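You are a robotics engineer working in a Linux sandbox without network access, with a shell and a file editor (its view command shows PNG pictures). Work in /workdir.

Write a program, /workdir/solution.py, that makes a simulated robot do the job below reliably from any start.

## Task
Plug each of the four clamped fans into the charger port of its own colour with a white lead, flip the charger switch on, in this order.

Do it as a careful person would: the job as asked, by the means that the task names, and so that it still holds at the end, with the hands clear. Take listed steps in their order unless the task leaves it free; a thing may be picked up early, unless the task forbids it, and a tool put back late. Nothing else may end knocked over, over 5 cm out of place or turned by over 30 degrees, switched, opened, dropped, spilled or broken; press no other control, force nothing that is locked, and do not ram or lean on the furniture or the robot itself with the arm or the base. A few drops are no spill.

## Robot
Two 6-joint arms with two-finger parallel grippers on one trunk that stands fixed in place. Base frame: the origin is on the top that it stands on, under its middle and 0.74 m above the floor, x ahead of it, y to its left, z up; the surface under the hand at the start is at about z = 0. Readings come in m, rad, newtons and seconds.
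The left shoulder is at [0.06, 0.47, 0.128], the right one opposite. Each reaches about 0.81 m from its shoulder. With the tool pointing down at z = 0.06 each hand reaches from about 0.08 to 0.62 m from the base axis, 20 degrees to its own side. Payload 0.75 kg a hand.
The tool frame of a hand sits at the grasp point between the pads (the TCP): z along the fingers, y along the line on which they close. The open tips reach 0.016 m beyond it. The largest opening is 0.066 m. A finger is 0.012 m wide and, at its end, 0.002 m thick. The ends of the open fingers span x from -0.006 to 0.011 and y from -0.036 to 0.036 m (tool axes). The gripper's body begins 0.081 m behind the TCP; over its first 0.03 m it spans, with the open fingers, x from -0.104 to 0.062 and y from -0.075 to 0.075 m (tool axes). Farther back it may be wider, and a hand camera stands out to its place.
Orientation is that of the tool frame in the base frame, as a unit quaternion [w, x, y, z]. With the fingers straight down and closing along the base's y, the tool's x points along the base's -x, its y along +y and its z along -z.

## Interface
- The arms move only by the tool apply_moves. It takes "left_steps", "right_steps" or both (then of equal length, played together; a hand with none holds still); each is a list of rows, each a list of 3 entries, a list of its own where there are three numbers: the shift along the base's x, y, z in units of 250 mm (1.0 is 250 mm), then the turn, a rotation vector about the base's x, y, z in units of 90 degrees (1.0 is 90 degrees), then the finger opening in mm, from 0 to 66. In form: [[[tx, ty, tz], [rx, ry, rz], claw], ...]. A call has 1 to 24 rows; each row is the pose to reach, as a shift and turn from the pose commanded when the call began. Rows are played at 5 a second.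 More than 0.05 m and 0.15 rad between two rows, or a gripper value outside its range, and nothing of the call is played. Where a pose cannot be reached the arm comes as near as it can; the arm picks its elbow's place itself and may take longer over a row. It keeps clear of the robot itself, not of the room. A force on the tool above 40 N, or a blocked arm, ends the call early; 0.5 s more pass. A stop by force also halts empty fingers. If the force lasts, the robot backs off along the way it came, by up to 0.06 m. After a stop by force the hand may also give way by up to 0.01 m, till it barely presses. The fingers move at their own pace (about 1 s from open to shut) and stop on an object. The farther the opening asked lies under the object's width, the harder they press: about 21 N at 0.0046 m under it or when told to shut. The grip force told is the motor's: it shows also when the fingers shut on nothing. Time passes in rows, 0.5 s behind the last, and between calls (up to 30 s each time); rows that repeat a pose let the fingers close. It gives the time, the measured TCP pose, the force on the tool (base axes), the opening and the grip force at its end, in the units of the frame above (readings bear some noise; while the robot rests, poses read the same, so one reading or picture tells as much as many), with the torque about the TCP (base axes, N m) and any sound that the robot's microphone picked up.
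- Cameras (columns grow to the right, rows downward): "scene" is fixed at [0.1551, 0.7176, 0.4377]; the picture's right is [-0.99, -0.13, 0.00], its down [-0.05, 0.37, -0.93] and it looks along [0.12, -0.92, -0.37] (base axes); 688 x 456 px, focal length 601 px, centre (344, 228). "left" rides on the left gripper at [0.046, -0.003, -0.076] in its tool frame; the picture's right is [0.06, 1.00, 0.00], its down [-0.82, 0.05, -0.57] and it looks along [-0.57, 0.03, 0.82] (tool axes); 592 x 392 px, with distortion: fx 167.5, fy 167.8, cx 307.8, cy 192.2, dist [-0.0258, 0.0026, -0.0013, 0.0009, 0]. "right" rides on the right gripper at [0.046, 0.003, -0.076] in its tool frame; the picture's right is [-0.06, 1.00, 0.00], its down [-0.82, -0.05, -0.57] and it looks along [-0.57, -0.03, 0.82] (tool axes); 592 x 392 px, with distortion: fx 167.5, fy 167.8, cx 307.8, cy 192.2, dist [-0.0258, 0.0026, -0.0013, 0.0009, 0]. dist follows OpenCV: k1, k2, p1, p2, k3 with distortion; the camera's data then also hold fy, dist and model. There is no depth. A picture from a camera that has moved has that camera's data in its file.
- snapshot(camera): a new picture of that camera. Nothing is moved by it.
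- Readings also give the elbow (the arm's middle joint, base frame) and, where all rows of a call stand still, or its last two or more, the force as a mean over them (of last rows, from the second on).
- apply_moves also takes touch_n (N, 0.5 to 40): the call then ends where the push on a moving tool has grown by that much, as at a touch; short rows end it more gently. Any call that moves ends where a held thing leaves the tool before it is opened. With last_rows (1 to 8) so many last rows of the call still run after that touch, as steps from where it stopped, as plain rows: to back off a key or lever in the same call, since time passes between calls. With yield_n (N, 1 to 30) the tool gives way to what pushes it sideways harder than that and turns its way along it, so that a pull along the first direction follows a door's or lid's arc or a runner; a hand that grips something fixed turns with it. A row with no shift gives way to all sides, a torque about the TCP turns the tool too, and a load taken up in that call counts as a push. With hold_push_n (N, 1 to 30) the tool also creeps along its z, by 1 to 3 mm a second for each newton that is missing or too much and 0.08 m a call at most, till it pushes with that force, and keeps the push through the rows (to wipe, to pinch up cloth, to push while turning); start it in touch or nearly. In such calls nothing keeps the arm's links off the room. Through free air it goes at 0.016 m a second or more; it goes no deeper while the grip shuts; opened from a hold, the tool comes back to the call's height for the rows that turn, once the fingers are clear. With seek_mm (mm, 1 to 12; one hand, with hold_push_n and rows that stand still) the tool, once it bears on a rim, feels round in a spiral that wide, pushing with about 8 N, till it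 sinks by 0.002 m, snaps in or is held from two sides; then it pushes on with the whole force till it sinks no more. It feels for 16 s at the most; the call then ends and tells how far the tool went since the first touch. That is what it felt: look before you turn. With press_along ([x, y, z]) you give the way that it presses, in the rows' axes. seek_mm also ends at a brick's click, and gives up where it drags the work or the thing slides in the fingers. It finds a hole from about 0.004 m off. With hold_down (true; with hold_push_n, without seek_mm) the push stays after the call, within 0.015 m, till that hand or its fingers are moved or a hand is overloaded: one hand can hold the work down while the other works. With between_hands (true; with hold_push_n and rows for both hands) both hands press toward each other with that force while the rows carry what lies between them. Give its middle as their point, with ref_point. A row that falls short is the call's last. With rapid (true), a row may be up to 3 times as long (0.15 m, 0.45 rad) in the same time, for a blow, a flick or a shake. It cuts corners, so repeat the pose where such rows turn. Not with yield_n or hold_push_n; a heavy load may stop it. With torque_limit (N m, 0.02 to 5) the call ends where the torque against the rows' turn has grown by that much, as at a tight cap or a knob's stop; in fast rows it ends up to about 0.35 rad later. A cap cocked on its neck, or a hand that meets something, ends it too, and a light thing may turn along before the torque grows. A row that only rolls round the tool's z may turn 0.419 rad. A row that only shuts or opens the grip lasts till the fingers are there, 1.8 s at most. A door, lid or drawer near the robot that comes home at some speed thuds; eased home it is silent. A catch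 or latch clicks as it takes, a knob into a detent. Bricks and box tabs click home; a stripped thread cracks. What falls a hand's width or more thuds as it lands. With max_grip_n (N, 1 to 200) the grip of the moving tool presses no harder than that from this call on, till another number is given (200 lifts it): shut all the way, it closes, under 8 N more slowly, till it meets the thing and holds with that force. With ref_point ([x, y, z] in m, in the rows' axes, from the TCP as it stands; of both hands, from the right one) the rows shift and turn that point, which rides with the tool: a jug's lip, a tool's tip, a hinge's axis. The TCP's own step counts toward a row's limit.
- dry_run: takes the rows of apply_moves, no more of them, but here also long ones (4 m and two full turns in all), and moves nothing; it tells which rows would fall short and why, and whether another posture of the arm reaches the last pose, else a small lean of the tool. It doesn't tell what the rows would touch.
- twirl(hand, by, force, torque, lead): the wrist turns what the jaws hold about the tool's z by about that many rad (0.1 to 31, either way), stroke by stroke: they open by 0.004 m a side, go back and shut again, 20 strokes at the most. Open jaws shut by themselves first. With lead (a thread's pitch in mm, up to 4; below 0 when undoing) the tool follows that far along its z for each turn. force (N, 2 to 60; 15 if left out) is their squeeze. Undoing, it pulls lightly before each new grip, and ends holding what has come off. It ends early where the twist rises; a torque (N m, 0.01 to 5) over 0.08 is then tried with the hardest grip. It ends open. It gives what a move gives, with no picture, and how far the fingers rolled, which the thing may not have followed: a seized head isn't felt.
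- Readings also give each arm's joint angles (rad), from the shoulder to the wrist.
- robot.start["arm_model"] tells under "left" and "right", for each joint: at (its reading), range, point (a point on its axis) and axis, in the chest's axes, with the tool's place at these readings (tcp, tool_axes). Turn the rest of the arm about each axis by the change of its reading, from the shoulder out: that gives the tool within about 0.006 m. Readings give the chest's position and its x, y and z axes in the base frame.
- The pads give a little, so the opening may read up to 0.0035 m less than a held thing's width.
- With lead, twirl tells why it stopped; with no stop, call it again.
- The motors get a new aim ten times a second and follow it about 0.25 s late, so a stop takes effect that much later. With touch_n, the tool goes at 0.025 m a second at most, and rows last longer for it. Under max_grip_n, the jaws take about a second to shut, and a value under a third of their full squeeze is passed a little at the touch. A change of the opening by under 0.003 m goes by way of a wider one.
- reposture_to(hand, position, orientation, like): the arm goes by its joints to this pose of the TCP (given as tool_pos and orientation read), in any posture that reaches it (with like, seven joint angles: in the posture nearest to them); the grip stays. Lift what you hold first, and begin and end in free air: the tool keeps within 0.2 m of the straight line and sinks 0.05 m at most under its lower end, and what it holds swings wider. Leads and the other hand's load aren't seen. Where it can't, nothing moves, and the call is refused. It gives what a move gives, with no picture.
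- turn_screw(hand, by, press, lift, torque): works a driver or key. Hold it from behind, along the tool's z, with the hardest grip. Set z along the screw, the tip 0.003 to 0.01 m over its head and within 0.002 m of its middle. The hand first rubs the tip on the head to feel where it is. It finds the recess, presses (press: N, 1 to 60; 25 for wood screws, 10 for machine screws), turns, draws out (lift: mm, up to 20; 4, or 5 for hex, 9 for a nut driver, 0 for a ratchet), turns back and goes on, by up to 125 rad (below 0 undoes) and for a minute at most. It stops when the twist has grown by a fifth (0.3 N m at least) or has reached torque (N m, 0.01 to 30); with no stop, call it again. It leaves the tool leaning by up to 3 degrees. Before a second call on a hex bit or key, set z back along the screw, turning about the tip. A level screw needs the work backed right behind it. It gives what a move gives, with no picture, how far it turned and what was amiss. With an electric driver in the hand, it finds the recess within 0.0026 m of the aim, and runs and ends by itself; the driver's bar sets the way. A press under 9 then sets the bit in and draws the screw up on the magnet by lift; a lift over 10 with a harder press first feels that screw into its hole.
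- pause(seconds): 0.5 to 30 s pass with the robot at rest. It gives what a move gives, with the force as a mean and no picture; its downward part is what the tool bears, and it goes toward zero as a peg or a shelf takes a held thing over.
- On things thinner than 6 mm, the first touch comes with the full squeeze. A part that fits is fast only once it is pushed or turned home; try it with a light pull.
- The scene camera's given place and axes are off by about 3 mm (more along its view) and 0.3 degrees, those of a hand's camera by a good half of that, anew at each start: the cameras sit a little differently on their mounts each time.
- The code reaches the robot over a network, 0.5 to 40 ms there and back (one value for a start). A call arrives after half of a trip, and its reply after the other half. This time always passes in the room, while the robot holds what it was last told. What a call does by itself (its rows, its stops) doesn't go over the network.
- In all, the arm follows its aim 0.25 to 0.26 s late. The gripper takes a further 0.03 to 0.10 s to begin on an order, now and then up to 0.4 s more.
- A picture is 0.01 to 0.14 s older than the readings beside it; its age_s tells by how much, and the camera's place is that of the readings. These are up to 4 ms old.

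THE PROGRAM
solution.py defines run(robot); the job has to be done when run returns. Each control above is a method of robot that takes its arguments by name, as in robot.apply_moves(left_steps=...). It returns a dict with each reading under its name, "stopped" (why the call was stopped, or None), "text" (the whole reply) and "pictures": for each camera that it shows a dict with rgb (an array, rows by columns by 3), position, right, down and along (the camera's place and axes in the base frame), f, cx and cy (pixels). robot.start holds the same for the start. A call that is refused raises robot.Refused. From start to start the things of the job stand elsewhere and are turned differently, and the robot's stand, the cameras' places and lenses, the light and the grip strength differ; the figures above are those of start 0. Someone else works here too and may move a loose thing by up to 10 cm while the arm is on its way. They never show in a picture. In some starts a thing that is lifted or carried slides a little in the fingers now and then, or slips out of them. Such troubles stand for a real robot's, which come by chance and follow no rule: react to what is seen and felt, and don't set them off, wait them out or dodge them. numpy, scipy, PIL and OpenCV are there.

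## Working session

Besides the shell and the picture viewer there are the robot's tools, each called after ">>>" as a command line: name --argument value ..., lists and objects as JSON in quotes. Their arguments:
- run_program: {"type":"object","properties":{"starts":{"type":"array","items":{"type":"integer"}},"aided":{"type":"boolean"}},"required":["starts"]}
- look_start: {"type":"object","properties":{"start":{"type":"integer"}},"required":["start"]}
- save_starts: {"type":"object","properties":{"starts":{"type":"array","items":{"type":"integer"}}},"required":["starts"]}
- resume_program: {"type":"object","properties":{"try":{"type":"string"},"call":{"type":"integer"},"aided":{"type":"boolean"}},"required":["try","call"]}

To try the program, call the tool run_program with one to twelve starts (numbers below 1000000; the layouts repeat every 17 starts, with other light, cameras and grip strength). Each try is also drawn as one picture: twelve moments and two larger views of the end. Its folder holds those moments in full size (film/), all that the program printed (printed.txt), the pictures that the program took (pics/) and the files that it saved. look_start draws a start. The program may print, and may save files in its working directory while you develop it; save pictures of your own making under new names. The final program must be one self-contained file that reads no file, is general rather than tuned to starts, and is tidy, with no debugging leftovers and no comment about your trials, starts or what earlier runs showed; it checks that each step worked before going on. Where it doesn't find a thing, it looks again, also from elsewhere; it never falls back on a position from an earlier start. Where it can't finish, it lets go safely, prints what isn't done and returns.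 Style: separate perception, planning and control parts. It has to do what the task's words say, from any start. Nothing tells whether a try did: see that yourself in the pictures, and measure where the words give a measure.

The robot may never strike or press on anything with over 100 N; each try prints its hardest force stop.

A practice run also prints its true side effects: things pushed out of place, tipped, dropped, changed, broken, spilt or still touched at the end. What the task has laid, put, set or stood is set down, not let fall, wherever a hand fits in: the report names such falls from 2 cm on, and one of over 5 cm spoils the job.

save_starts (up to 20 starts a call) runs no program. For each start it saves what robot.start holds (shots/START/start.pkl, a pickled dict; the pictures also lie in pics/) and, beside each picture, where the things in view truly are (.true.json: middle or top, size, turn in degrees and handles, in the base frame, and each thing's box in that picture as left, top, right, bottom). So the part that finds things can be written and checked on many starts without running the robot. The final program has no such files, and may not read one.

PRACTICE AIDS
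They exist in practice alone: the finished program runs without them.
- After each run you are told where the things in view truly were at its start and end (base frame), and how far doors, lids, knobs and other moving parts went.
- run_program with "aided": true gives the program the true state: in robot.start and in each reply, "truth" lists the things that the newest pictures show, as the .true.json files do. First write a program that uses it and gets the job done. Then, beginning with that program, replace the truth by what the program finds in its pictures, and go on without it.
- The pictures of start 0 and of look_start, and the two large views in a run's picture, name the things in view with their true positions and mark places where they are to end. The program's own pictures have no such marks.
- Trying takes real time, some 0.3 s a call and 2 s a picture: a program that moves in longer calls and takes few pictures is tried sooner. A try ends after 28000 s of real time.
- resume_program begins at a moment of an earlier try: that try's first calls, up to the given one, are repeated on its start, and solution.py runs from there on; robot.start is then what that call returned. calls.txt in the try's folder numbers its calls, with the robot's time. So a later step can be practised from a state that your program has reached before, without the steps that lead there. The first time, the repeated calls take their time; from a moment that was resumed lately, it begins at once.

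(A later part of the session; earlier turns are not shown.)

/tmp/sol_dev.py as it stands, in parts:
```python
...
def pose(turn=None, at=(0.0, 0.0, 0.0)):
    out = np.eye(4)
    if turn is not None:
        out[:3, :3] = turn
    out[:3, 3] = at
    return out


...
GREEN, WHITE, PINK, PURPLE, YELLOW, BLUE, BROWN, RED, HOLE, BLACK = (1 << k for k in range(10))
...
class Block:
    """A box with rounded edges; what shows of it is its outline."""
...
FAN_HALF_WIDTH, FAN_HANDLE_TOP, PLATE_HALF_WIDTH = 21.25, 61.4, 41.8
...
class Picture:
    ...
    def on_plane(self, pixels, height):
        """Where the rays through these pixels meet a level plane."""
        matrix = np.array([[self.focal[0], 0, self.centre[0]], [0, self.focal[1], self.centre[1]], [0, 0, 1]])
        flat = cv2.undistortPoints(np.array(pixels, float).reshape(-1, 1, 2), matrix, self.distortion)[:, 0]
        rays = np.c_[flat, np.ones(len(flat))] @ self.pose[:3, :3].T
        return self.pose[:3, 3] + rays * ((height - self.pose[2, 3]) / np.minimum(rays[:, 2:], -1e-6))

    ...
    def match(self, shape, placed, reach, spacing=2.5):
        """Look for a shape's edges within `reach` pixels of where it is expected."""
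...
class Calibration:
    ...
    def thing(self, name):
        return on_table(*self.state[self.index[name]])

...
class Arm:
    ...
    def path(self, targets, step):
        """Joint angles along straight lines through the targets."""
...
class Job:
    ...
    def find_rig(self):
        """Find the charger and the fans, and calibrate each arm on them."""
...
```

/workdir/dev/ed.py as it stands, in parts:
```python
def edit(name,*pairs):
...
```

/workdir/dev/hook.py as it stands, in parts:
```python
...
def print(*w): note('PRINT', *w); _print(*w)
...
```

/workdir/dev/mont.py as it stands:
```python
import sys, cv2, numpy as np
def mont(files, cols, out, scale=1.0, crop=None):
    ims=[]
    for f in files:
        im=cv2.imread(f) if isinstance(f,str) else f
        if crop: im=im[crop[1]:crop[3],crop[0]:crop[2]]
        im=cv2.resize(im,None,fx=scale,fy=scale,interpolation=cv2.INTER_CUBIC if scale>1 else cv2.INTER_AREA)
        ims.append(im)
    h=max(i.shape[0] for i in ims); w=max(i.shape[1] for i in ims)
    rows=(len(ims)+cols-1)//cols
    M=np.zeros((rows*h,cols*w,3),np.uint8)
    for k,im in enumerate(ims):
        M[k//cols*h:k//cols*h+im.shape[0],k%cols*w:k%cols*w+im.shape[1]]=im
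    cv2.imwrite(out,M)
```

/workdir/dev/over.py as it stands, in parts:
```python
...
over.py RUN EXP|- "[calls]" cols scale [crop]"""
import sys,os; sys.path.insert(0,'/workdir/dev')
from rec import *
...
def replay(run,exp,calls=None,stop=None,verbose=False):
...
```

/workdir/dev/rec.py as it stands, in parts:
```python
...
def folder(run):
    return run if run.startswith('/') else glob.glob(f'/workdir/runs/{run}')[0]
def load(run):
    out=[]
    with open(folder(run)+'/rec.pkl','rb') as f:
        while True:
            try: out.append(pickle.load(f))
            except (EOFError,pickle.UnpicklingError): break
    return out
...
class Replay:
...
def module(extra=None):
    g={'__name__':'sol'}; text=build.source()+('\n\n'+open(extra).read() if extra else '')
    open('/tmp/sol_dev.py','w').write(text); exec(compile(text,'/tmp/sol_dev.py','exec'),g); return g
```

```bash
cd /workdir; cat src/65_plan.py
```

```text
# ======================================================================================
# Planning
# ======================================================================================

OUTWARD = {"left": 1, "right": -1}
FINGER_END = np.array([2.9, 0.0, 16.85]) * MM
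HOVER = 58 * MM
CARRY_HEIGHT = 53 * MM

# How a plug is taken: by which hand, its lean, where along the body the fingers close (mm),
# how far their tips stay over the table (mm), and how far each stands off before closing (mm).
Grip = namedtuple("Grip", "side lean along clear room")

# The next thing to do for one end of a lead: take its plug to its socket, or else take the plug
# or a piece of its cable to a place on the table.
Step = namedtuple("Step", "lead kind colour taken grip place")


def cost_of(option):
    return option[0]


def hold_of(kind, grip):
    """The hand's pose in the frame of the plug that it holds."""
    leaned = hand_pose((0, 0, 0), 0.0, grip.lean)
    lowest = min(carry(leaned, np.array([FINGER_TIP_REAR, FINGER_TIP_FRONT]) * MM)[:, 2])
    return shift(grip.along * MM - carry(leaned, FINGER_END)[0], 0, (grip.clear - kind.half_height) * MM - lowest) @ leaned


def hand_points(opening):
    """Points on the outline of the fingers and of the gripper's body, in the tool frame."""
    half = opening / 2
    levels = [(17, -2, 8, half + 2), (-25, -17, 17, half + 20), (-81, -40, 30, half + 45), (-82, -104, 62, 75),
              (-111, -104, 62, 75)]
    corners = np.array([[(x, side * y, z) for x in np.linspace(front, rear, 3) for side in (-1, -0.4, 0.4, 1)]
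                        for z, front, rear, y in levels])
    return np.linspace(corners[:-1], corners[1:], 8).reshape(-1, 3) * MM


class Planner:
    """Chooses views, grips and the order of the work."""

    LEANS = np.radians([12, 20, 4, 28, 35])

    def __init__(self, calibration, leads):
        self.calibration, self.leads = calibration, leads
        self.rest = {side: hand_pose((0.2, 0.36 * sign, 0.28)) for side, sign in OUTWARD.items()}
        self.rest_joints = {side: calibration.kinematics[side].solve(self.rest[side], calibration.kinematics[side].zero)[0]
                            for side in SIDES}

    def strain(self, side, *hands, least_bend=0.75):
        """How awkward these hand poses are for an arm: 0 if easy, infinite if out of reach."""
        joints, worst = self.rest_joints[side], 0.0
        limits = self.calibration.kinematics[side].limits
        for hand in hands:
            joints, reached = self.calibration.joints(side, hand, joints)
            margin = np.minimum(joints - limits[:, 0], limits[:, 1] - joints).min()
            if not reached or margin < 0.1 or joints[2] < least_bend or joints[4] < 0.2:
                return np.inf
            worst = max(worst, 3 * (0.9 - joints[2]), 4 * (0.45 - joints[4]))
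        return worst

    def view(self, hands, sides=SIDES):
        """The first of these hand poses that an arm reaches well, and that arm."""
        for hand in hands:
            strains = {side: self.strain(side, hand, least_bend=0.5) for side in sides}
            side = min(sides, key=lambda side: (strains[side], np.linalg.norm(hand[:3, 3] - self.rest[side][:3, 3])))
            if np.isfinite(strains[side]):
                return side, hand
        return None

    @staticmethod
    def first_views(side):
        """Views of the far part of the table, for a hand that has not seen the charger yet."""
        return [hand_pose((x, OUTWARD[side] * y, z), 0.0, np.radians(35))
                for x, y, z in ((0.32, 0.15, 0.22), (0.27, 0.05, 0.26), (0.3, 0.3, 0.25), (0.38, 0.2, 0.25))]

    def rig_views(self, offsets, sides):
        """Views of the sockets, each hand's so far to its own side of the charger's middle."""
        charger = self.calibration.thing("charger")
        views = (self.view((charger @ hand_pose((-0.09, OUTWARD[side] * (y + aside), 0.15), 0.0, np.radians(35))
                            for aside in (0.0, 0.04, 0.08, 0.12)), (side,)) for y, side in product(offsets, sides))
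        return [view for view in views if view]

    def close_views(self, place):
        """Views of a place on the charger or a fan from close by, first from straight behind it."""
        views = (self.view(place @ on_table(0, 0, heading) @ hand_pose((-0.02, 0, 0.06), 0.0, lean)
                           for lean in (0.45, 0.6, 0.75)) for heading in (0.0, 0.5, -0.5))
        return [view for view in views if view]

    def pressing(self, place, corner):
        """An arm and the pose in which a corner of its fingertips touches a place from above."""
        hands = (hand_pose((0, 0, 0), heading, lean) for lean, heading in product((0.45, 0.6), (0.0, 0.5, -0.5)))
        found = self.view(place @ shift(*-carry(hand, corner)) @ hand for hand in hands)
        if found is None:
            raise Trouble("neither arm reaches the switch")
        return found

    def table_views(self, around=None, aside=0.0):
        """Views from above of the table before the charger; only near some places, if given."""
        charger, views = self.calibration.thing("charger"), []
        for column, y in enumerate(np.array([-0.26, 0.0, 0.26]) + aside):
            if around is None or any(abs(carry(inverse(charger), place)[1] - y) < 0.2 for place in around):
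                for x in (-0.065, -0.225)[::1 if column % 2 else -1]:
                    views.append(self.view(charger @ hand_pose((x - back, y, z), 0.0, lean) for z, back, lean in (
                        (0.2, 0.0, 0.0), (0.19, 0.0, 0.1), (0.17, 0.01, 0.15), (0.15, 0.03, 0.25))))
        return [view for view in views if view]

    def collides(self, hand, opening, margin=2 * MM):
        """Whether a hand would touch the charger, a fan or a plug in them."""
        points = carry(hand, hand_points(opening))
        seated = [(plug.pose, Block((-22, -kind.half_width, -60), (13, kind.half_width, 5)))
                  for lead in self.leads for kind, plug in lead.seated.items()]
        return any(solid.holds(carry(inverse(placed), points), margin).any()
                   for placed, solid in self.calibration.solids() + seated)

    def clear_above(self, hand, opening):
        """This hand pose, raised till the hand is well clear of the charger and the fans."""
        raised = (shift(z=height) @ hand for height in np.arange(0.0, 0.1, 0.008))
        return next((hand for hand in raised if not self.collides(hand, opening, 9 * MM)), shift(z=0.1) @ hand)

    def free_way(self, start, goal):
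        """Poses through which an empty hand goes to a goal without touching the charger or a fan."""
        high = [shift(z=max(0.12 - end[2, 3], 0.0)) @ end for end in (start, goal)]
        for stops in ([goal], [high[1], goal]):
            passed = (part_way(start, stops[0], part) for part in np.linspace(0.05, 0.95, 19))
            if not any(self.collides(hand, 66.0, 7 * MM) for hand in passed):
                return stops
        return [*high, goal]

    def is_overhung(self, place):
        """Whether the cable of a plug in a socket may hang over a place."""
        for lead in self.leads:
            if not lead.loose():
                if np.linalg.norm(self.calibration.loop(lead.colour) - place[:2], axis=1).min() < 0.04:
                    return True
            elif lead.seated:
                x, y, _ = carry(inverse(*(plug.pose for plug in lead.seated.values())), place)
                if np.hypot(x, y) < 0.18 and abs(y) < 0.035 + 1.2 * max(-x - 0.035, 0.0):
                    return True
        return False

    def clutter(self, plug, grip, pictures):
        """From 0 to 1: how surely the fingers would come down on, or round, another cable or plug."""
        ys = plug.kind.half_width + np.arange(2.2, grip.room + 3.1, 1.3)
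        tips, shanks = grip.along + np.arange(-6, 6.1, 3), np.arange(-15, 12.1, 3)
        spaces = [(tips, np.r_[-ys, ys], (2.0, 6.0) if grip.clear < 4 else (7.0,))]
        if self.is_overhung(plug.at):
            spaces += [(tips, np.r_[-ys, ys], np.arange(10, 25, 3)),
                       (shanks, np.linspace(-ys[-1], ys[-1], 13), np.arange(22, 52, 3))]
        lying = on_table(*plug.at[:2], heading_of(plug.pose))
        taken = (occupancy(pictures, carry(lying, lattice(*space)), plug).max(2) for space in spaces)
        return max(float(np.sort(space.ravel())[-3:].mean()) for space in taken)

    def grips(self, plug, pictures, goals=(), sides=SIDES):
        """(cost, grip) for the ways of taking a plug on to these plug poses, best first."""
        lying, found = level(plug.pose, plug.kind), []
        places = {}
        alongs, clears = ((-3,), (0.4,)) if plug.kind is CABLE else ((-3, -7, 1), (1.3, 4.4))
        for along, clear, room in product(alongs, clears, (4.5, 3.0)):
            clutter = self.clutter(plug, Grip(None, 0, along, clear, room), pictures)
            places[along, clear, room] = (np.interp(clutter, (0.25, 0.55, 0.8), (0.0, 2.5, 12.0))
                                          + 0.1 * abs(along + 3) + 0.8 * (clear > 4) + 0.3 * (room < 4))
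        for side, lean in product(sides, self.LEANS):
            hold = hold_of(plug.kind, Grip(side, lean, -3, 1.3, 4.5))
            strain = self.strain(side, shift(z=HOVER) @ lying @ hold, lying @ hold, *(goal @ hold for goal in goals))
            for place in sorted(places, key=places.get) if np.isfinite(strain) else ():
                grip = Grip(side, lean, *place)
                if not self.collides(lying @ hold_of(plug.kind, grip), 2 * (plug.kind.half_width + grip.room)):
                    found.append((places[place] + strain + 1.5 * abs(lean - self.LEANS[0]), grip))
                    break
        return sorted(found, key=cost_of)

    def way(self, start, goal, kind):
        """Poses through which a held plug goes to a goal, clear of the sockets and their cables."""
        if kind is CABLE:
            return [shift(z=0.008) @ start, goal]
        charger = self.calibration.thing("charger")
        start, goal = inverse(charger) @ start, inverse(charger) @ goal
        back = min(-0.03 - carry(start, plug_tip(kind))[0], 0.0)
        stops = [shift(z=0.004) @ start, shift(back, 0, 0.008) @ start, shift(back, 0, CARRY_HEIGHT - start[2, 3]) @ start]
        over = shift(z=CARRY_HEIGHT - goal[2, 3]) @ goal
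        if abs(goal[1, 3] - start[1, 3]) > 0.04:
            stops += [shift(x=min(-0.085 - end[0, 3], 0.0)) @ end for end in (stops[-1], over)]
        return [charger @ stop for stop in (*stops, over, goal)]

    def way_in(self, colour, kind):
        seat = self.calibration.seat(colour, kind)
        return shift(z=CARRY_HEIGHT - seat[2, 3]) @ seat @ shift(x=-0.04), seat @ shift(x=0.008)

    @staticmethod
    def way_down(place):
        return shift(z=HOVER) @ place, place

    @staticmethod
    def litter(placed, pictures):
        """From 0 to 1: how much lies or hangs beside a place where a plug is to lie."""
        ys = np.arange(6, 21, 2)
        grid = lattice(np.arange(-20, 21, 4), np.r_[-ys, ys], np.arange(3, 45, 4))
        taken = occupancy(pictures, carry(on_table(*placed[:2, 3], heading_of(placed)), grid))
        return float(np.sort(taken.max(2).ravel())[-10:].mean())

    def cover(self, colour, placed):
        """From 0 to 1: how surely a plug that lies here would be under or inside the loop of a colour."""
        loop = self.calibration.loop(colour)
        ahead = 0.1 * self.calibration.thing(colour)[:2, 0]
        outline = np.vstack([loop[0] + ahead, loop, loop[-1] + ahead]).astype(np.float32)
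        depth = max(cv2.pointPolygonTest(outline, carry(placed, (x, 0, 0))[:2].tolist(), True) + margin
                    for x, margin in ((0.0, 0.024), (0.02, 0.01)))
        return float(np.clip(0.5 + depth / 0.016, 0, 1))

    def exposure(self, placed, loops):
        """The cost of leaving a plug here while the loops of these colours are still to be made."""
        ahead = placed @ shift(x=0.012)
        return (8.0 * max((self.cover(colour, ahead) for colour in loops), default=0.0)
                + 1.0 * self.is_overhung(placed[:3, 3]))

    def free_places(self, lead, kind, table, loops=()):
        """(cost, pose) for places on the table where this end of a lead could be laid, best first."""
        charger, found = self.calibration.thing("charger"), []
        patch = np.array([(x, y, 0) for x in range(-24, 25, 3) for y in range(-20, 21, 3)]) * MM
        other = lead.places.get(other_end(kind), lead.places[kind])
        for x, y, heading in product(np.arange(-0.24, -0.06, 0.02), np.arange(-0.34, 0.31, 0.02), np.radians([-30, 0, 30])):
            placed = charger @ on_table(x, y, heading, kind.half_height * MM)
            if 0.05 < np.linalg.norm(carry(placed, (-0.06, 0, 0)) - other) < (CABLE_LENGTH - 90) * MM:
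                found.append((30 * table.at(carry(placed, patch), 0.3).mean() + self.exposure(placed, loops)
                              + 6 * np.linalg.norm(placed[:3, 3] - lead.places[kind]) + 0.3 * abs(heading), placed))
        return sorted(found, key=cost_of)

    def socket_holds(self, colour, kind):
        """(side, hold) for the ways of holding a plug with which an arm can put it into its socket."""
        holds = ((side, hold_of(kind, Grip(side, lean, -3, 1.3, 4.5))) for side, lean in product(SIDES, self.LEANS[:4]))
        return [(side, hold) for side, hold in holds
                if np.isfinite(self.strain(side, *(goal @ hold for goal in self.way_in(colour, kind))))]

    def remoteness(self, placed, holds):
        """From 0 to 1: how hard it is to reach a plug that lies here with any of these holds."""
        return min([1.0] + [self.strain(side, shift(0.01, -0.015 * OUTWARD[side], HOVER) @ placed @ hold)
                            for side, hold in holds])

    def hand_over(self, lead, kind, colour, table, loops, least):
        """(cost, step) for laying a plug out of the loops, where the arm that serves its socket can take it.

        Only steps that cost less than `least` are sought.
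        """
        step, grips = None, self.grips(lead.plugs[kind], table.pictures) if kind in lead.plugs else []
        if not grips:
            return least, step
        holds = self.socket_holds(colour, kind)
        for cost, place in self.free_places(lead, kind, table, loops):
            cost += grips[0][0]
            if cost > least:
                break
            cost += 4 * self.litter(place, table.pictures)
            if cost < least:
                cost += 6 * self.remoteness(place, holds)
            for more, grip in grips:
                more -= grips[0][0]
                if cost + more < least:
                    more += self.strain(grip.side, *(goal @ hold_of(kind, grip) for goal in self.way_down(place)))
                if cost + more < least:
                    least, step = cost + more, Step(lead, kind, colour, lead.plugs[kind], grip, place)
        return least, step

    def put_back(self, lead, kind, table, side, held):
        """A free place on which a hand can lay the plug that it holds, or None."""
        return next((place for _, place in self.free_places(lead, kind, table)[:200]
                     if np.isfinite(self.strain(side, *(goal @ inverse(held) for goal in self.way_down(place))))), None)

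    def pulls(self, lead, kind, table, loops):
        """(cost, piece of cable, place) for ways of dragging a plug on to free table, best first."""
        charger, cable, found = self.calibration.thing("charger"), cable_from(table, lead, kind), []
        for distance, piece in cable_pieces(table, cable):
            for aside, far in product((0.0, -0.5, 0.5, -1.0, 1.0), (0.04, 0.06, 0.08, 0.11)):
                place = shift(*carry(on_table(0, 0, heading_of(piece.pose) + aside), (-far, 0, 0))) @ piece.pose
                taut = any(np.linalg.norm(place[:3, 3] - plug.at) > (CABLE_LENGTH - 40) * MM - distance
                           for plug in lead.seated.values())
                toward = (cable[0] - place[:3, 3])[:2]
                if taut or np.linalg.norm(toward) < distance + 0.025:
                    continue
                length = distance + (PLUG_HALF_LENGTH + SLEEVE_LENGTH) * MM
                landed = on_table(*place[:2, 3] + length * unit(toward), np.arctan2(toward[1], toward[0]))
                local = inverse(charger) @ landed
                if -0.25 < local[0, 3] < -0.04:
                    passed = max(self.litter(part_way(place, piece.pose, part), table.pictures) for part in (0.0, 0.5))
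                    found.append((6 * self.litter(landed, table.pictures) + self.exposure(landed, loops) + 1.5 * passed
                                  + 8 * (distance + far) + 0.6 * abs(aside) + heading_of(local) ** 2, piece, place))
        return sorted(found, key=cost_of)

    def drag_free(self, lead, kind, colour, table, loops, least):
        """(cost, step) for dragging a plug by its cable from where it can't be taken or can't stay."""
        step = None
        for cost, piece, place in self.pulls(lead, kind, table, loops)[:40]:
            if cost > least:
                break
            turn = on_table(0, 0, np.pi * (piece.pose[0, 0] < 0))
            piece, place = Plug(CABLE, piece.pose @ turn, piece.quality), place @ turn
            for more, grip in self.grips(piece, table.pictures, self.way_down(place))[:1]:
                if cost + more < least:
                    least, step = cost + more, Step(lead, kind, colour, piece, grip, place)
        return least, step

    def colours(self):
        """A colour for each lead: the loose leads, from right to left, get the free fans in that order."""
        across = inverse(self.calibration.thing("charger"))
        loose = [lead for lead in self.leads if not lead.seated and lead.places]
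        loose.sort(key=lambda lead: carry(across, list(lead.places.values()))[:, 1].mean())
        given = {lead: lead.colour for lead in self.leads if lead.seated}
        free = sorted(set(COLOURS) - set(given.values()), key=lambda colour: (across @ self.calibration.thing(colour))[1, 3])
        return {**given, **dict(zip(loose, free))}

    def orders(self, colours):
        """(cost, order) for the best order of the open leads that begins with each of them.

        A loop that is made over a loose plug fences it in, so that plug has to be moved first.
        """
        leads = [lead for lead in colours if lead.loose()]
        covers = {(first, plug): self.cover(colours[first], plug.pose)
                  for first, lead in permutations(leads, 2) for plug in lead.plugs.values()}
        best = {}
        for order in permutations(leads):
            first = order[0]
            cost = 1.5 * first.failures - 8.0 * len(first.seated) + 3.0 * (len(first.plugs) < len(first.loose()))
            cost += sum(3.0 * max((covers[earlier, plug] for earlier in order[:k]), default=0.0)
                        for k, lead in enumerate(order) for plug in lead.plugs.values())
            best[first] = min(best.get(first, (np.inf,)), (cost, order), key=cost_of)
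        return sorted(best.values(), key=cost_of)

    def clearing_step(self, order, colours, table):
        """A step that moves a plug out of the way of the first lead's loop, or None."""
        for k, lead in enumerate(order[1:], 1):
            for kind, plug in lead.plugs.items():
                if lead.shifts < 4 and self.cover(colours[order[0]], plug.pose) > 0.5:
                    loops = [colours[earlier] for earlier in order[:k]]
                    least, step = self.hand_over(lead, kind, colours[lead], table, loops, 8.0)
                    if least > 3.0:
                        step = self.drag_free(lead, kind, colours[lead], table, loops, least - 0.5)[1] or step
                    note(" clear", colours[lead], kind.name, round(least, 1), step and step.taken.kind.name)
                    if step:
                        return step
        return None

    def plug_step(self, lead, kind, colour, table):
        """(cost, step) for taking a plug straight to its socket."""
        grips = self.grips(lead.plugs[kind], table.pictures, self.way_in(colour, kind)) if kind in lead.plugs else []
        return (grips[0][0], Step(lead, kind, colour, lead.plugs[kind], grips[0][1], None)) if grips else (np.inf, None)

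    def best_step(self, lead, kind, colour, table):
        """(cost, step) for the best way of getting on with a loose plug."""
        least, best = self.plug_step(lead, kind, colour, table)
        for plan, detour in ((self.hand_over, 1.5), (self.drag_free, 2.0)):
            detour += 1.5 * lead.shifts + 2.5 * (best is not None and best.place is not None)
            if least > detour + 1.0:
                cost, step = plan(lead, kind, colour, table, (), min(least - detour, 25.0))
                least, best = (cost + detour, step) if step else (least, best)
        note(" option", colour, kind.name, round(least, 1), best and (best.taken.kind.name, best.place is not None))
        return least, best

    def drawback(self, lead, kind, colour):
        """The cost of doing this end of a lead before its other one."""
        other = other_end(kind)
        if other in lead.seated:
            return 0.0
        if other not in lead.plugs:
            return 12.0
        x, y, _ = carry(inverse(self.calibration.socket(colour, kind)), lead.plugs[other].at)
        shaded = np.clip((0.04 - abs(y)) / 0.015, 0, 1) * np.interp(x, (-0.16, -0.06, -0.045), (0, 1.5, 4))
        remote = self.remoteness(level(lead.plugs[other].pose, other), self.socket_holds(colour, other))
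        return shaded + 6.0 * remote ** 2 + 0.7 * (kind is WIDE)

    def next_step(self, table):
        """The best step of all, or None."""
        colours, least, best = self.colours(), np.inf, None
        for cost, order in self.orders(colours):
            lead, colour = order[0], colours[order[0]]
            kinds = [kind for kind in lead.loose() if lead.plugs or lead.seated]
            for drawback, kind in sorted(((self.drawback(lead, kind, colour), kind) for kind in kinds), key=cost_of):
                if cost + 0.4 * drawback < least:
                    more, step = self.best_step(lead, kind, colour, table)
                    if cost + 0.4 * (drawback + more) < least:
                        least, best = cost + 0.4 * (drawback + more), (step, order)
        if best is None:
            return None
        note(" order", [colours[lead] for lead in best[1]], round(least, 1))
        return self.clearing_step(best[1], colours, table) or best[0]

    def is_easy(self, step, table):
        return step.taken.kind is not CABLE and self.clutter(step.taken, step.grip, table.pictures) < 0.45
```

```bash
cd /workdir; export OMP_NUM_THREADS=1 OPENBLAS_NUM_THREADS=1; python dev/over.py 016_start32 - "[5,23,87,91]" 2 5 "(230,90,400,200)"
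```

```text
Trying again: the narrow plug has not stayed in the blue socket
end
```

View /workdir/view/a.png

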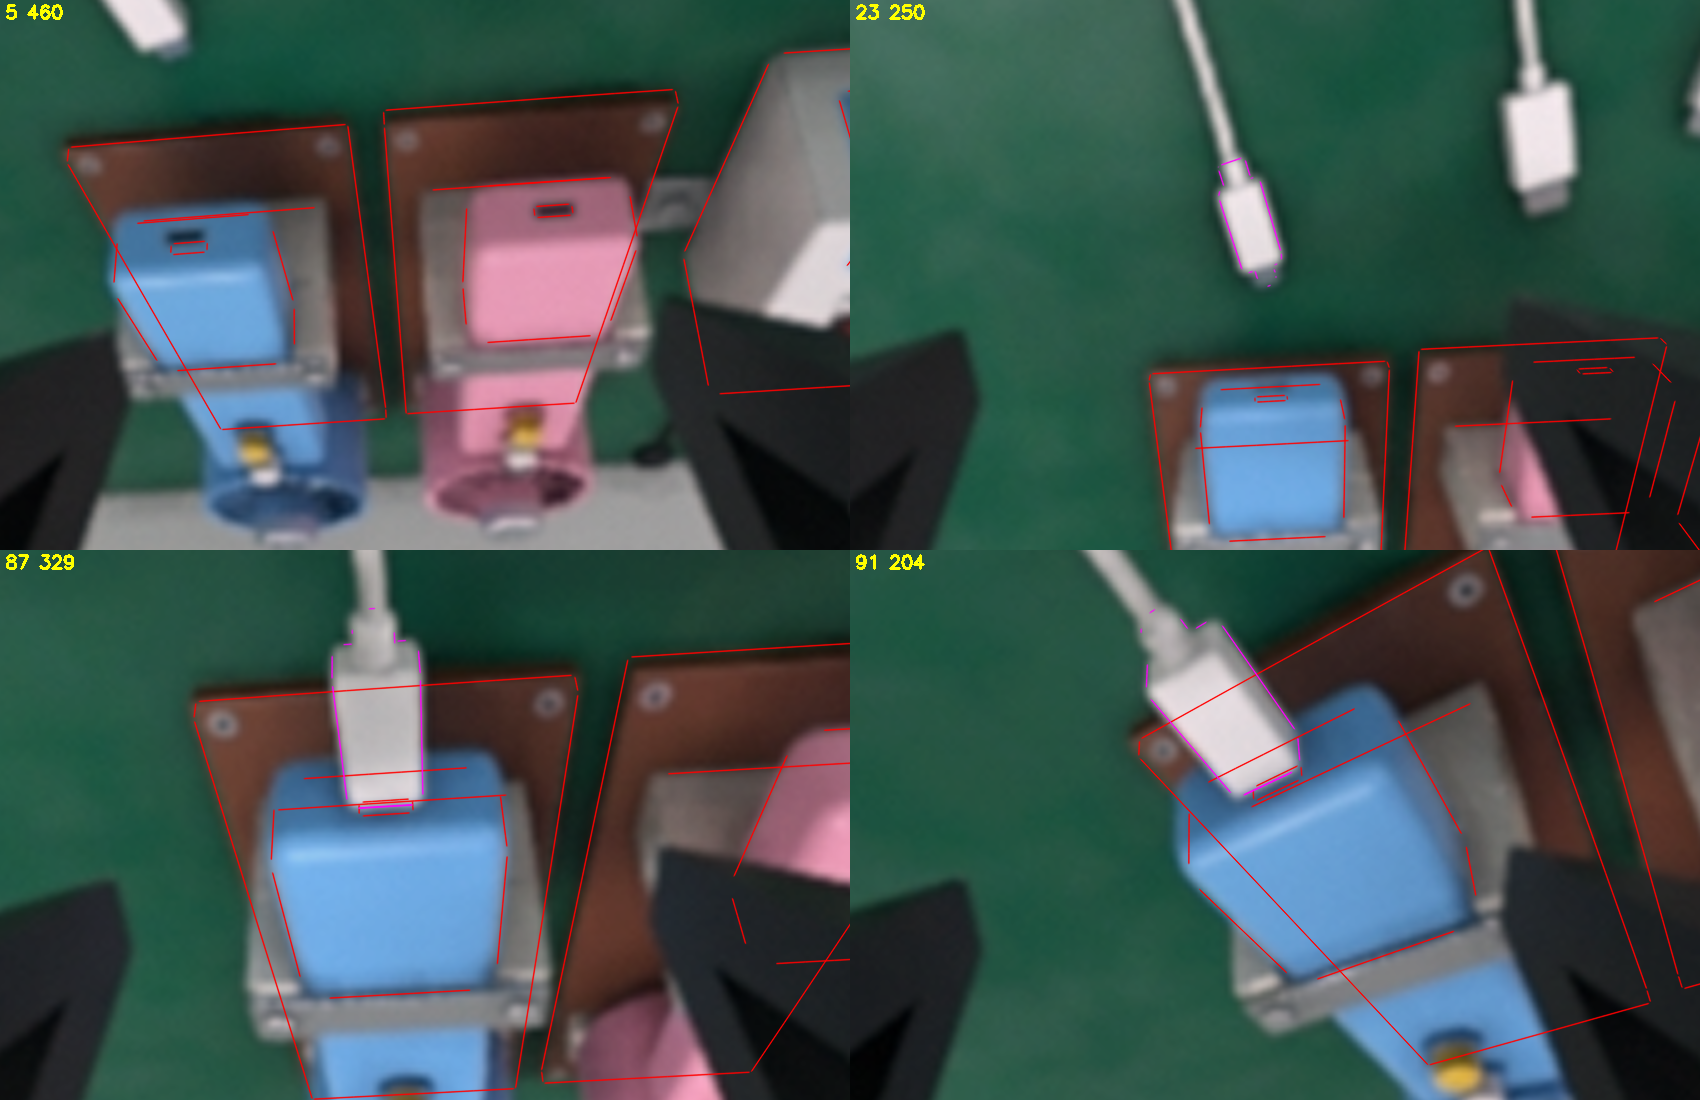

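```bash
cd /workdir; cat dev/ed.py dev/build.py; ls runs | awk -F_ '{print $1}' | uniq -c; ls runs/0{10,11,12,13,14,15,16}*/rec.pkl | wc -l; du -sh runs; df -h . | tail -1
cat > dev/t_strap.py <<'E'
import sys; sys.path.insert(0,'/workdir/dev')
from over import *
g,shots=replay(sys.argv[1],'-',stop=int(sys.argv[2]))
MM=1e-3
for n,p in shots.items():
    for name in g['COLOURS']:
        if name not in p.things: continue
        T=p.things[name][1]; eye=g['carry'](g['inverse'](T),p.pose[:3,3])
        if np.linalg.norm(eye)>0.24: continue
        L=g['Line']((46,-14,61.4),(46,14,61.4),(1,0,1),g['COLOURS'][name],g['WHITE'])
        m=p.match([L],T,6.0,spacing=1.0)
        if len(m.points)<8: continue
        pts=p.on_plane(m.pixels,0.0614); x=np.median(g['carry'](g['inverse'](T),pts)[:,0])
        print(n,name,(eye*1e3).round(0),len(m.points),m.tried,round(x*1e3,1))
E
export OMP_NUM_THREADS=1 OPENBLAS_NUM_THREADS=1; python dev/t_strap.py 016_start23 130
```

```text
def edit(name,*pairs):
    p=f'/workdir/src/{name}.py'; s=open(p).read()
    for a,b in pairs:
        if isinstance(a,tuple):
            i=s.index(a[0]); j=s.index(a[1],i) if a[1] else len(s); s=s[:i]+b+s[j:]
        else:
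            assert s.count(a)==1,(name,a,s.count(a)); s=s.replace(a,b)
    open(p,'w').write(s)
"""build.py [final | EXPERIMENT.py]: concatenate src/*.py into solution.py"""
import sys,glob
def source(): return ''.join(open(f).read() for f in sorted(glob.glob('/workdir/src/*.py')))
if __name__=='__main__':
    text=source(); arg=sys.argv[1] if len(sys.argv)>1 else None
    if arg!='final':
        if arg: text+='\n\n'+open(arg).read()
        text+='\n\n'+open('/workdir/dev/hook.py').read()
    open('/workdir/solution.py','w').write(text); compile(text,'solution.py','exec'); print('built',len(text.splitlines()),'lines')
      1 002
      1 003
      1 004
      5 005
      1 006
      5 007
      1 008
      4 009
      3 010
      1 011
      1 012
      6 013
      1 014
     10 015
     10 016
32
3.0G	runs
/dev/vda        252G  5.2G   76G   7% /
end
29 pink [-122.  133.  144.] 24 26 48.4
102 yellow [-98.  -3. 129.] 30 30 47.8
105 yellow [-89.  -4. 126.] 30 30 48.0
117 yellow [-71.  -5. 157.] 30 30 45.8
```

```bash
cd /workdir; export OMP_NUM_THREADS=1 OPENBLAS_NUM_THREADS=1; sed -i 's/>0.24/>0.3/; s/<8: continue/<6: continue/' dev/t_strap.py; (python dev/t_strap.py 016_start28 260 > /tmp/a.txt &  python dev/t_strap.py 016_start21 260 > /tmp/b.txt; wait); paste /tmp/a.txt /tmp/b.txt | head -70
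```

```text
end	end
5 pink [-170.  -38.  190.] 19 19 41.7	5 pink [-174.  -41.  188.] 18 18 41.7
5 blue [-170.   56.  190.] 18 18 47.2	5 blue [-173.   54.  188.] 18 18 41.6
7 pink [-178.  161.  176.] 10 17 41.6	12 purple [-171.  -57.  184.] 18 18 42.2
12 purple [-173.  -59.  184.] 18 18 42.0	12 yellow [-171.   39.  184.] 19 19 46.9
12 yellow [-173.   38.  184.] 19 19 42.1	18 purple [-110.    2.  272.] 16 17 42.3
18 purple [-111.    3.  273.] 17 17 41.9	23 blue [-109.   -2.  273.] 17 17 45.2
23 blue [-111.   -4.  271.] 17 17 44.8	30 pink [-168.  206.  128.] 15 15 42.6
30 purple [-193. -135.  129.] 18 18 41.6	30 yellow [-168. -114.  128.] 29 30 49.7
41 yellow [-100.   -2.  129.] 30 30 48.2	49 purple [-109.    4.  267.] 18 18 42.0
44 yellow [-88.  -3. 127.] 30 30 47.8	54 blue [-107.   -4.  272.] 18 18 45.0
56 yellow [-72.  -4. 155.] 30 30 45.6	60 pink [-139.   55.  144.] 22 22 42.3
61 purple [-110.    2.  266.] 18 18 41.9	60 blue [-139.  150.  144.] 18 18 48.1
66 blue [-112.   -2.  270.] 16 18 44.9	63 pink [-141.   57.  101.] 26 26 54.1
75 yellow [-166.  -91.   97.] 14 30 55.5	68 pink [-137.   59.   83.] 25 28 44.6
80 yellow [-166.  -90.   81.] 22 30 67.1	71 pink [-100.    3.  129.] 30 30 47.5
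83 yellow [-106. -178.  109.] 30 30 50.5	74 pink [-88.   4. 128.] 30 30 47.5
83 blue [-105.  237.  109.] 26 26 51.8	85 pink [-74.   7. 158.] 30 30 43.1
86 yellow [ -93. -179.  108.] 30 30 50.1	90 blue [-106.   -3.  263.] 18 18 45.1
86 blue [-92. 236. 108.] 27 27 51.1	99 purple [-109.   -1.  271.] 17 17 42.3
98 yellow [ -77. -177.  136.] 11 30 47.2	102 pink [-151.  113.  100.] 11 25 44.3
98 blue [-76. 238. 136.] 26 26 47.9	102 yellow [-151. -207.  100.] 17 19 46.2
103 blue [-110.   -3.  264.] 18 18 44.8	110 blue [-146.  215.   54.] 27 27 -8118432.1
112 purple [-108.    2.  270.] 18 18 42.1	113 pink [-132.  226.   82.] 7 22 43.0
115 pink [-134.   -9.  129.] 28 28 49.8	116 pink [-119.  226.   82.] 16 23 43.7
115 blue [-134.   86.  129.] 11 30 49.1	116 purple [-119. -189.   82.] 19 29 43.3
118 blue [-131.   89.   99.] 6 30 53.9	131 pink [-118.  226.   87.] 24 24 43.0
123 blue [-131.   92.   81.] 15 30 66.5	131 purple [-118. -189.   87.] 10 28 43.1
126 pink [-103.    3.  124.] 30 30 48.7	146 pink [-101.  229.  118.] 12 23 43.4
129 pink [-91.   1. 124.] 30 30 48.4	146 purple [-101. -187.  118.] 10 29 43.2
140 pink [-77.   3. 156.] 30 30 46.2	151 blue [-106.   -8.  266.] 18 18 45.0
145 blue [-110.   -5.  265.] 18 18 45.1	160 purple [-108.   -0.  270.] 18 18 42.1
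154 purple [-110.    2.  269.] 17 18 41.8	163 pink [-141. -143.  134.] 18 18 42.2
157 pink [-173.   75.  128.] 20 29 42.7	163 blue [-141.  -48.  134.] 24 24 47.6
160 blue [-166.  171.   99.] 18 18 56.6	166 pink [-143. -139.  102.] 19 19 41.6
165 blue [-165.  170.   81.] 10 10 69.1	166 blue [-143.  -44.  102.] 13 27 52.2
168 pink [-106.  226.  108.] 25 25 51.2	171 pink [-139. -139.   83.] 9 20 42.4
168 purple [-106. -189.  108.] 30 30 50.4	174 blue [-102.    4.  127.] 30 30 47.9
171 pink [-92. 227. 108.] 27 27 51.4	177 blue [-90.   1. 128.] 30 30 47.4
171 purple [ -91. -188.  108.] 30 30 49.8	189 blue [-75.   3. 160.] 30 30 45.9
184 pink [-76. 226. 136.] 26 26 43.1	194 blue [-107.   -1.  267.] 18 18 45.2
184 purple [ -76. -189.  136.] 30 30 46.9	203 purple [-106.    2.  272.] 18 18 42.1
189 blue [-109.   -2.  267.] 18 18 45.0	206 pink [-192.  -60.  134.] 20 20 46.4
194 purple [-108.    4.  271.] 18 18 42.0	209 pink [-184.  -53.  103.] 9 22 42.5
197 pink [-104. -128.  131.] 21 21 42.0	217 pink [-185.  -53.   84.] 20 24 0.4
197 blue [-104.  -33.  131.] 29 29 48.1	220 yellow [-106. -221.  109.] 25 25 50.4
200 pink [-101. -126.   99.] 6 23 51.0	223 yellow [ -92. -219.  110.] 6 6 49.8
200 blue [-101.  -31.   99.] 18 30 51.7	223 blue [-92. 195. 110.] 20 27 50.3
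205 blue [-98. -32.  82.] 14 30 56.8	237 yellow [ -75. -218.  140.] 18 18 46.5
209 yellow [-105. -221.  106.] 21 21 51.6	247 purple [-107.    5.  274.] 17 17 41.8
209 blue [-104.  194.  106.] 22 26 52.3	249 purple [-193. -177.  140.] 12 16 42.3
212 yellow [ -91. -221.  110.] 8 8 50.0	249 yellow [-193.  -81.  140.] 8 18 42.7
212 blue [-90. 194. 110.] 28 28 50.9	252 yellow [-187.  -82.  100.] 9 21 43.9
224 yellow [ -73. -219.  140.] 22 22 46.5	257 yellow [-188.  -82.   84.] 7 22 70.5
224 blue [-72. 196. 140.] 10 27 47.6	
229 blue [-110.   -2.  262.] 18 18 45.0	
234 purple [-110.    2.  272.] 17 17 42.1	
237 blue [-63.  -6. 129.] 26 30 46.6	
240 blue [-52. -15.  98.] 17 30 49.7	
248 blue [-100.    5.  127.] 30 30 48.7	
251 blue [-89.   3. 125.] 30 30 48.2	
```

```bash
cd /workdir; export OMP_NUM_THREADS=1 OPENBLAS_NUM_THREADS=1
cat > dev/t_rig.py <<'E'
"""t_rig.py RUN...: replay find_rig only; errors of the fans relative to the charger"""
import sys,time; sys.path.insert(0,'/workdir/dev')
from rec import *
import os
g=module(); TR=dict(purple=255,yellow=160,pink=-160,blue=-255); allerr=[]
def loadfew(run,n=60):
    out=[]
    with open(folder(run)+'/rec.pkl','rb') as f:
        for _ in range(n):
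            try: out.append(pickle.load(f))
            except EOFError: break
    return out
import rec; rec.load=loadfew
for run in sys.argv[1:]:
    rb=Replay(run); job=g['Job'](rb); t=time.time()
    try: job.find_rig()
    except (End,g['Trouble']) as e: print(os.path.basename(run),'--',e); continue
    c=job.calibration; out=[]
    for n,y in TR.items():
        r=g['inverse'](c.thing('charger'))@c.thing(n); e=(r[0,3]*1e3,r[1,3]*1e3-y,np.degrees(g['heading_of'](r))); allerr.append(e); out.append('%4.1f %4.1f %4.1f'%e)
    print(os.path.basename(run).ljust(12),rb.n,' | '.join(out),round(time.time()-t,1))
a=np.array(allerr); print('mean',a.mean(0).round(2),'sd',a.std(0).round(2),'max',abs(a).max(0).round(2))
E
(python dev/t_rig.py $PWD/runs/01[3-5]* > /tmp/a.txt & python dev/t_rig.py $PWD/runs/016* > /tmp/b.txt; wait); cat /tmp/a.txt /tmp/b.txt
```

```text
013_start13  14 -0.4 -0.2 -0.1 | -0.4 -0.1  0.1 | -0.2  0.1 -0.0 | -0.1  0.2  0.2 5.5
013_start2   14 -0.2 -0.2 -0.4 | -0.2 -0.0  0.1 | -0.5  0.3  0.0 | -0.6  0.8  0.2 4.7
013_start3   14 -0.4 -0.1 -0.4 | -0.5  0.1  0.1 | -0.3  0.2  0.2 | -0.3  0.6  0.3 4.6
013_start4   14 -0.2 -0.3 -0.3 | -0.2  0.0  0.2 | -0.4  0.2  0.2 | -0.5  0.5  0.2 4.6
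013_start5   14 -0.2 -0.3 -0.3 | -0.1 -0.0  0.1 | -0.1 -0.1 -0.1 | -0.2 -0.1  0.2 5.4
013_start7   14 -0.2  0.1 -0.4 | -0.2  0.2  0.1 | -0.2  0.2  0.1 | -0.2  0.4  0.2 4.1
016_start18  14 -0.2 -0.5  0.2 | -0.3  0.1 -0.3 | -0.4  0.2 -0.0 | -0.5  0.8  0.2 5.4
016_start21  14 -0.2 -0.0 -0.2 | -0.1  0.1  0.1 | -0.3  0.0  0.1 | -0.3  0.3  0.2 4.9
016_start23  14 -0.3 -0.1 -0.3 | -0.3  0.0  0.2 | -0.3  0.2  0.0 | -0.4  0.4  0.4 4.9
016_start24  14 -0.1  0.3 -0.4 | -0.1  0.3  0.1 |  0.0 -0.1  0.1 | -0.0 -0.2  0.1 4.7
016_start26  16  0.2  0.2 -0.5 | -0.1  0.0  0.2 | -0.4  0.2 -0.2 | -0.7  0.8  0.3 6.0
016_start28  14 -0.2 -0.3 -0.4 | -0.2 -0.0  0.2 | -0.3  0.1  0.1 | -0.5  0.6  0.2 4.5
016_start30  14 -0.1  0.1 -0.1 | -0.1  0.1 -0.1 |  0.0  0.0 -0.3 |  0.0 -0.0  0.2 4.1
016_start32  14 -0.2 -0.0 -0.4 | -0.1  0.2  0.0 | -0.3  0.0  0.0 |  4.1  0.4  0.4 4.3
016_start36  14 -0.2  0.2 -0.4 | -0.2  0.0  0.2 | -0.2 -0.1 -0.0 | -0.2  0.1  0.2 4.0
016_start39  14 -0.4  0.0 -0.5 | -0.5 -0.2  0.3 | -0.1  0.0 -0.1 | -0.1  0.1  0.2 5.4
mean [-0.11  0.11 -0.  ] sd [0.69 0.25 0.25] max [4.09 0.85 0.53]Traceback (most recent call last):
  File "/workdir/dev/t_rig.py", line 15, in <module>
    rb=Replay(run); job=g['Job'](rb); t=time.time()
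                        ~~~~~~~~^^^^
  File "/tmp/sol_dev.py", line 1824, in __init__
    self.eyes = Eyes(robot, self.calibration)
                ~~~~^^^^^^^^^^^^^^^^^^^^^^^^^
  File "/tmp/sol_dev.py", line 1124, in __init__
    data = robot.start["pictures"][side]
           ~~~~~~~~~~~~~~~~~~~~~~~^^^^^^
KeyError: 'left'
```

```bash
cd /workdir; export OMP_NUM_THREADS=1 OPENBLAS_NUM_THREADS=1
cat > /tmp/e.py <<'E'
import sys; sys.path.insert(0,'/workdir/dev')
from ed import edit
edit('10_shapes',
('''class Outline:''','''class Stub(Block):
    """A block of which the far end doesn't show."""

    def edges(self, eye):
        return (edge for edge in super().edges(eye) if edge.outward[0] <= 0)


class Outline:'''),
('''        Block((0, -FAN_HALF_WIDTH, 36.9), (45, FAN_HALF_WIDTH, FAN_HANDLE_TOP), 5.4,
              colour, GREEN | BROWN | WHITE),
        Block((12.3, -PLATE_HALF_WIDTH, 0), (199, PLATE_HALF_WIDTH, 5.8), 0.0, BROWN, GREEN),''',
'''        Stub((0, -FAN_HALF_WIDTH, 36.9), (45, FAN_HALF_WIDTH, FAN_HANDLE_TOP), 5.4, colour, GREEN | BROWN | WHITE),
        Stub((12.3, -PLATE_HALF_WIDTH, 0), (199, PLATE_HALF_WIDTH, 5.8), 0.0, BROWN, GREEN),'''))
E
python /tmp/e.py; (python dev/t_rig.py $PWD/runs/01[35]* > /tmp/a.txt & python dev/t_rig.py $PWD/runs/016* $PWD/runs/010* > /tmp/b.txt; wait); cat /tmp/a.txt /tmp/b.txt
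```

```text
013_start13  14 -0.4 -0.1 -0.1 | -0.4 -0.0  0.1 | -0.2  0.1 -0.0 | -0.1  0.1  0.2 5.3
013_start2   14 -0.3 -0.3 -0.3 | -0.3 -0.1  0.1 | -0.5  0.3  0.0 | -0.6  0.5  0.2 4.9
013_start3   14 -0.4 -0.2 -0.4 | -0.5 -0.3  0.3 | -0.2  0.0  0.1 | -0.2  0.3  0.3 4.0
013_start4   14 -0.2 -0.3 -0.3 | -0.2 -0.1  0.2 | -0.4  0.2  0.2 | -0.4  0.3  0.2 4.8
013_start5   14 -0.2 -0.3 -0.3 | -0.1 -0.0  0.1 | -0.2 -0.1 -0.1 | -0.2 -0.1  0.2 4.8
013_start7   14 -0.2  0.2 -0.4 | -0.3  0.0  0.2 | -0.3  0.1  0.2 | -0.2  0.3  0.2 4.3
015_start10  14 -0.2 -0.0 -0.3 | -0.2  0.1  0.2 | -0.1 -0.2 -0.1 | -0.2 -0.2  0.2 4.8
015_start11  14 -0.4 -0.4 -0.3 | -0.3 -0.0  0.2 | -0.2  0.1 -0.1 | -0.3  0.2  0.1 4.7
015_start14  14 -0.2 -0.1 -0.3 | -0.2 -0.0  0.1 | -0.3 -0.0  0.0 | -0.3  0.1  0.2 5.5
015_start15  14 -0.3 -0.5 -0.4 | -0.2 -0.0  0.2 | -0.2 -0.1 -0.1 | -0.1 -0.3  0.2 4.8
015_start16  14 -0.3 -0.2 -0.4 | -0.2  0.1  0.1 | -0.2 -0.2  0.0 | -0.2 -0.3  0.3 4.7
015_start19  14 -0.5 -0.8 -0.2 | -0.6 -0.1  0.2 | -0.4  0.0  0.2 | -0.4  0.1  0.2 4.5
015_start22  14 -0.4 -0.3 -0.2 | -0.3  0.2 -0.0 | -0.0 -0.3 -0.1 | -0.1 -0.4  0.2 4.7
015_start25  14 -0.1  0.2 -0.3 | -0.2  0.2  0.1 | -0.1 -0.2  0.1 | -0.1  0.0  0.3 4.9
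015_start6   14 -0.4 -0.5 -0.3 | -0.4 -0.0  0.1 |  1.3 -0.1  0.2 | -0.6  0.5  0.3 4.4
015_start9   14 -0.0  0.3 -0.5 | -0.2  0.1  0.2 | -0.2 -0.1  0.0 | -0.3  0.3  0.2 4.4
mean [-0.25 -0.04  0.02] sd [0.23 0.24 0.22] max [1.29 0.84 0.5 ]
016_start18  14 -0.2 -0.3  0.2 | -0.3  0.0 -0.2 | -0.4  0.3 -0.1 | -0.5  0.8  0.2 4.9
016_start21  14 -0.2 -0.0 -0.2 | -0.2  0.1  0.0 | -0.3 -0.1  0.2 | -0.3  0.1  0.2 4.7
016_start23  14 -0.3 -0.1 -0.3 | -0.4 -0.2  0.3 | -0.4  0.1 -0.0 | -0.4  0.3  0.4 4.3
016_start24  14 -0.1  0.3 -0.4 | -0.1  0.3  0.1 | -0.0 -0.1  0.1 | -0.1 -0.3  0.1 5.1
016_start26  16  0.1  0.1 -0.4 | -0.1  0.0  0.2 | -0.4  0.2 -0.2 | -0.7  0.7  0.3 5.5
016_start28  14 -0.2 -0.3 -0.4 | -0.3 -0.1  0.2 | -0.3  0.0  0.1 | -0.5  0.5  0.2 4.6
016_start30  14 -0.1  0.2 -0.2 | -0.1  0.2 -0.1 | -0.0  0.0 -0.3 |  0.0 -0.1  0.2 4.2
016_start32  14 -0.2 -0.2 -0.4 | -0.2  0.2  0.1 | -0.2 -0.1  0.1 |  3.9 -0.0  0.4 4.5
016_start36  14 -0.2  0.0 -0.3 | -0.2  0.0  0.3 | -0.2 -0.1 -0.0 | -0.2 -0.1  0.2 4.7
016_start39  14 -0.3  0.1 -0.6 | -0.5 -0.1  0.3 | -0.2 -0.0 -0.1 | -0.1  0.1  0.2 4.7
010_start0   14 -0.3 -0.1 -0.3 | -0.2  0.1  0.2 | -0.1 -0.1 -0.2 | -0.1 -0.4  0.2 5.2
010_start1   14 -0.3 -0.0 -0.2 | -0.3  0.1 -0.1 | -0.2 -0.2 -0.1 | -0.1 -0.2  0.1 4.5
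010_start12  14 -0.2 -0.1 -0.3 | -0.2  0.1  0.2 | -0.4  0.1  0.1 | -0.4  0.6  0.1 4.8
mean [-0.16  0.05 -0.  ] sd [0.59 0.24 0.24] max [3.91 0.85 0.63]
```

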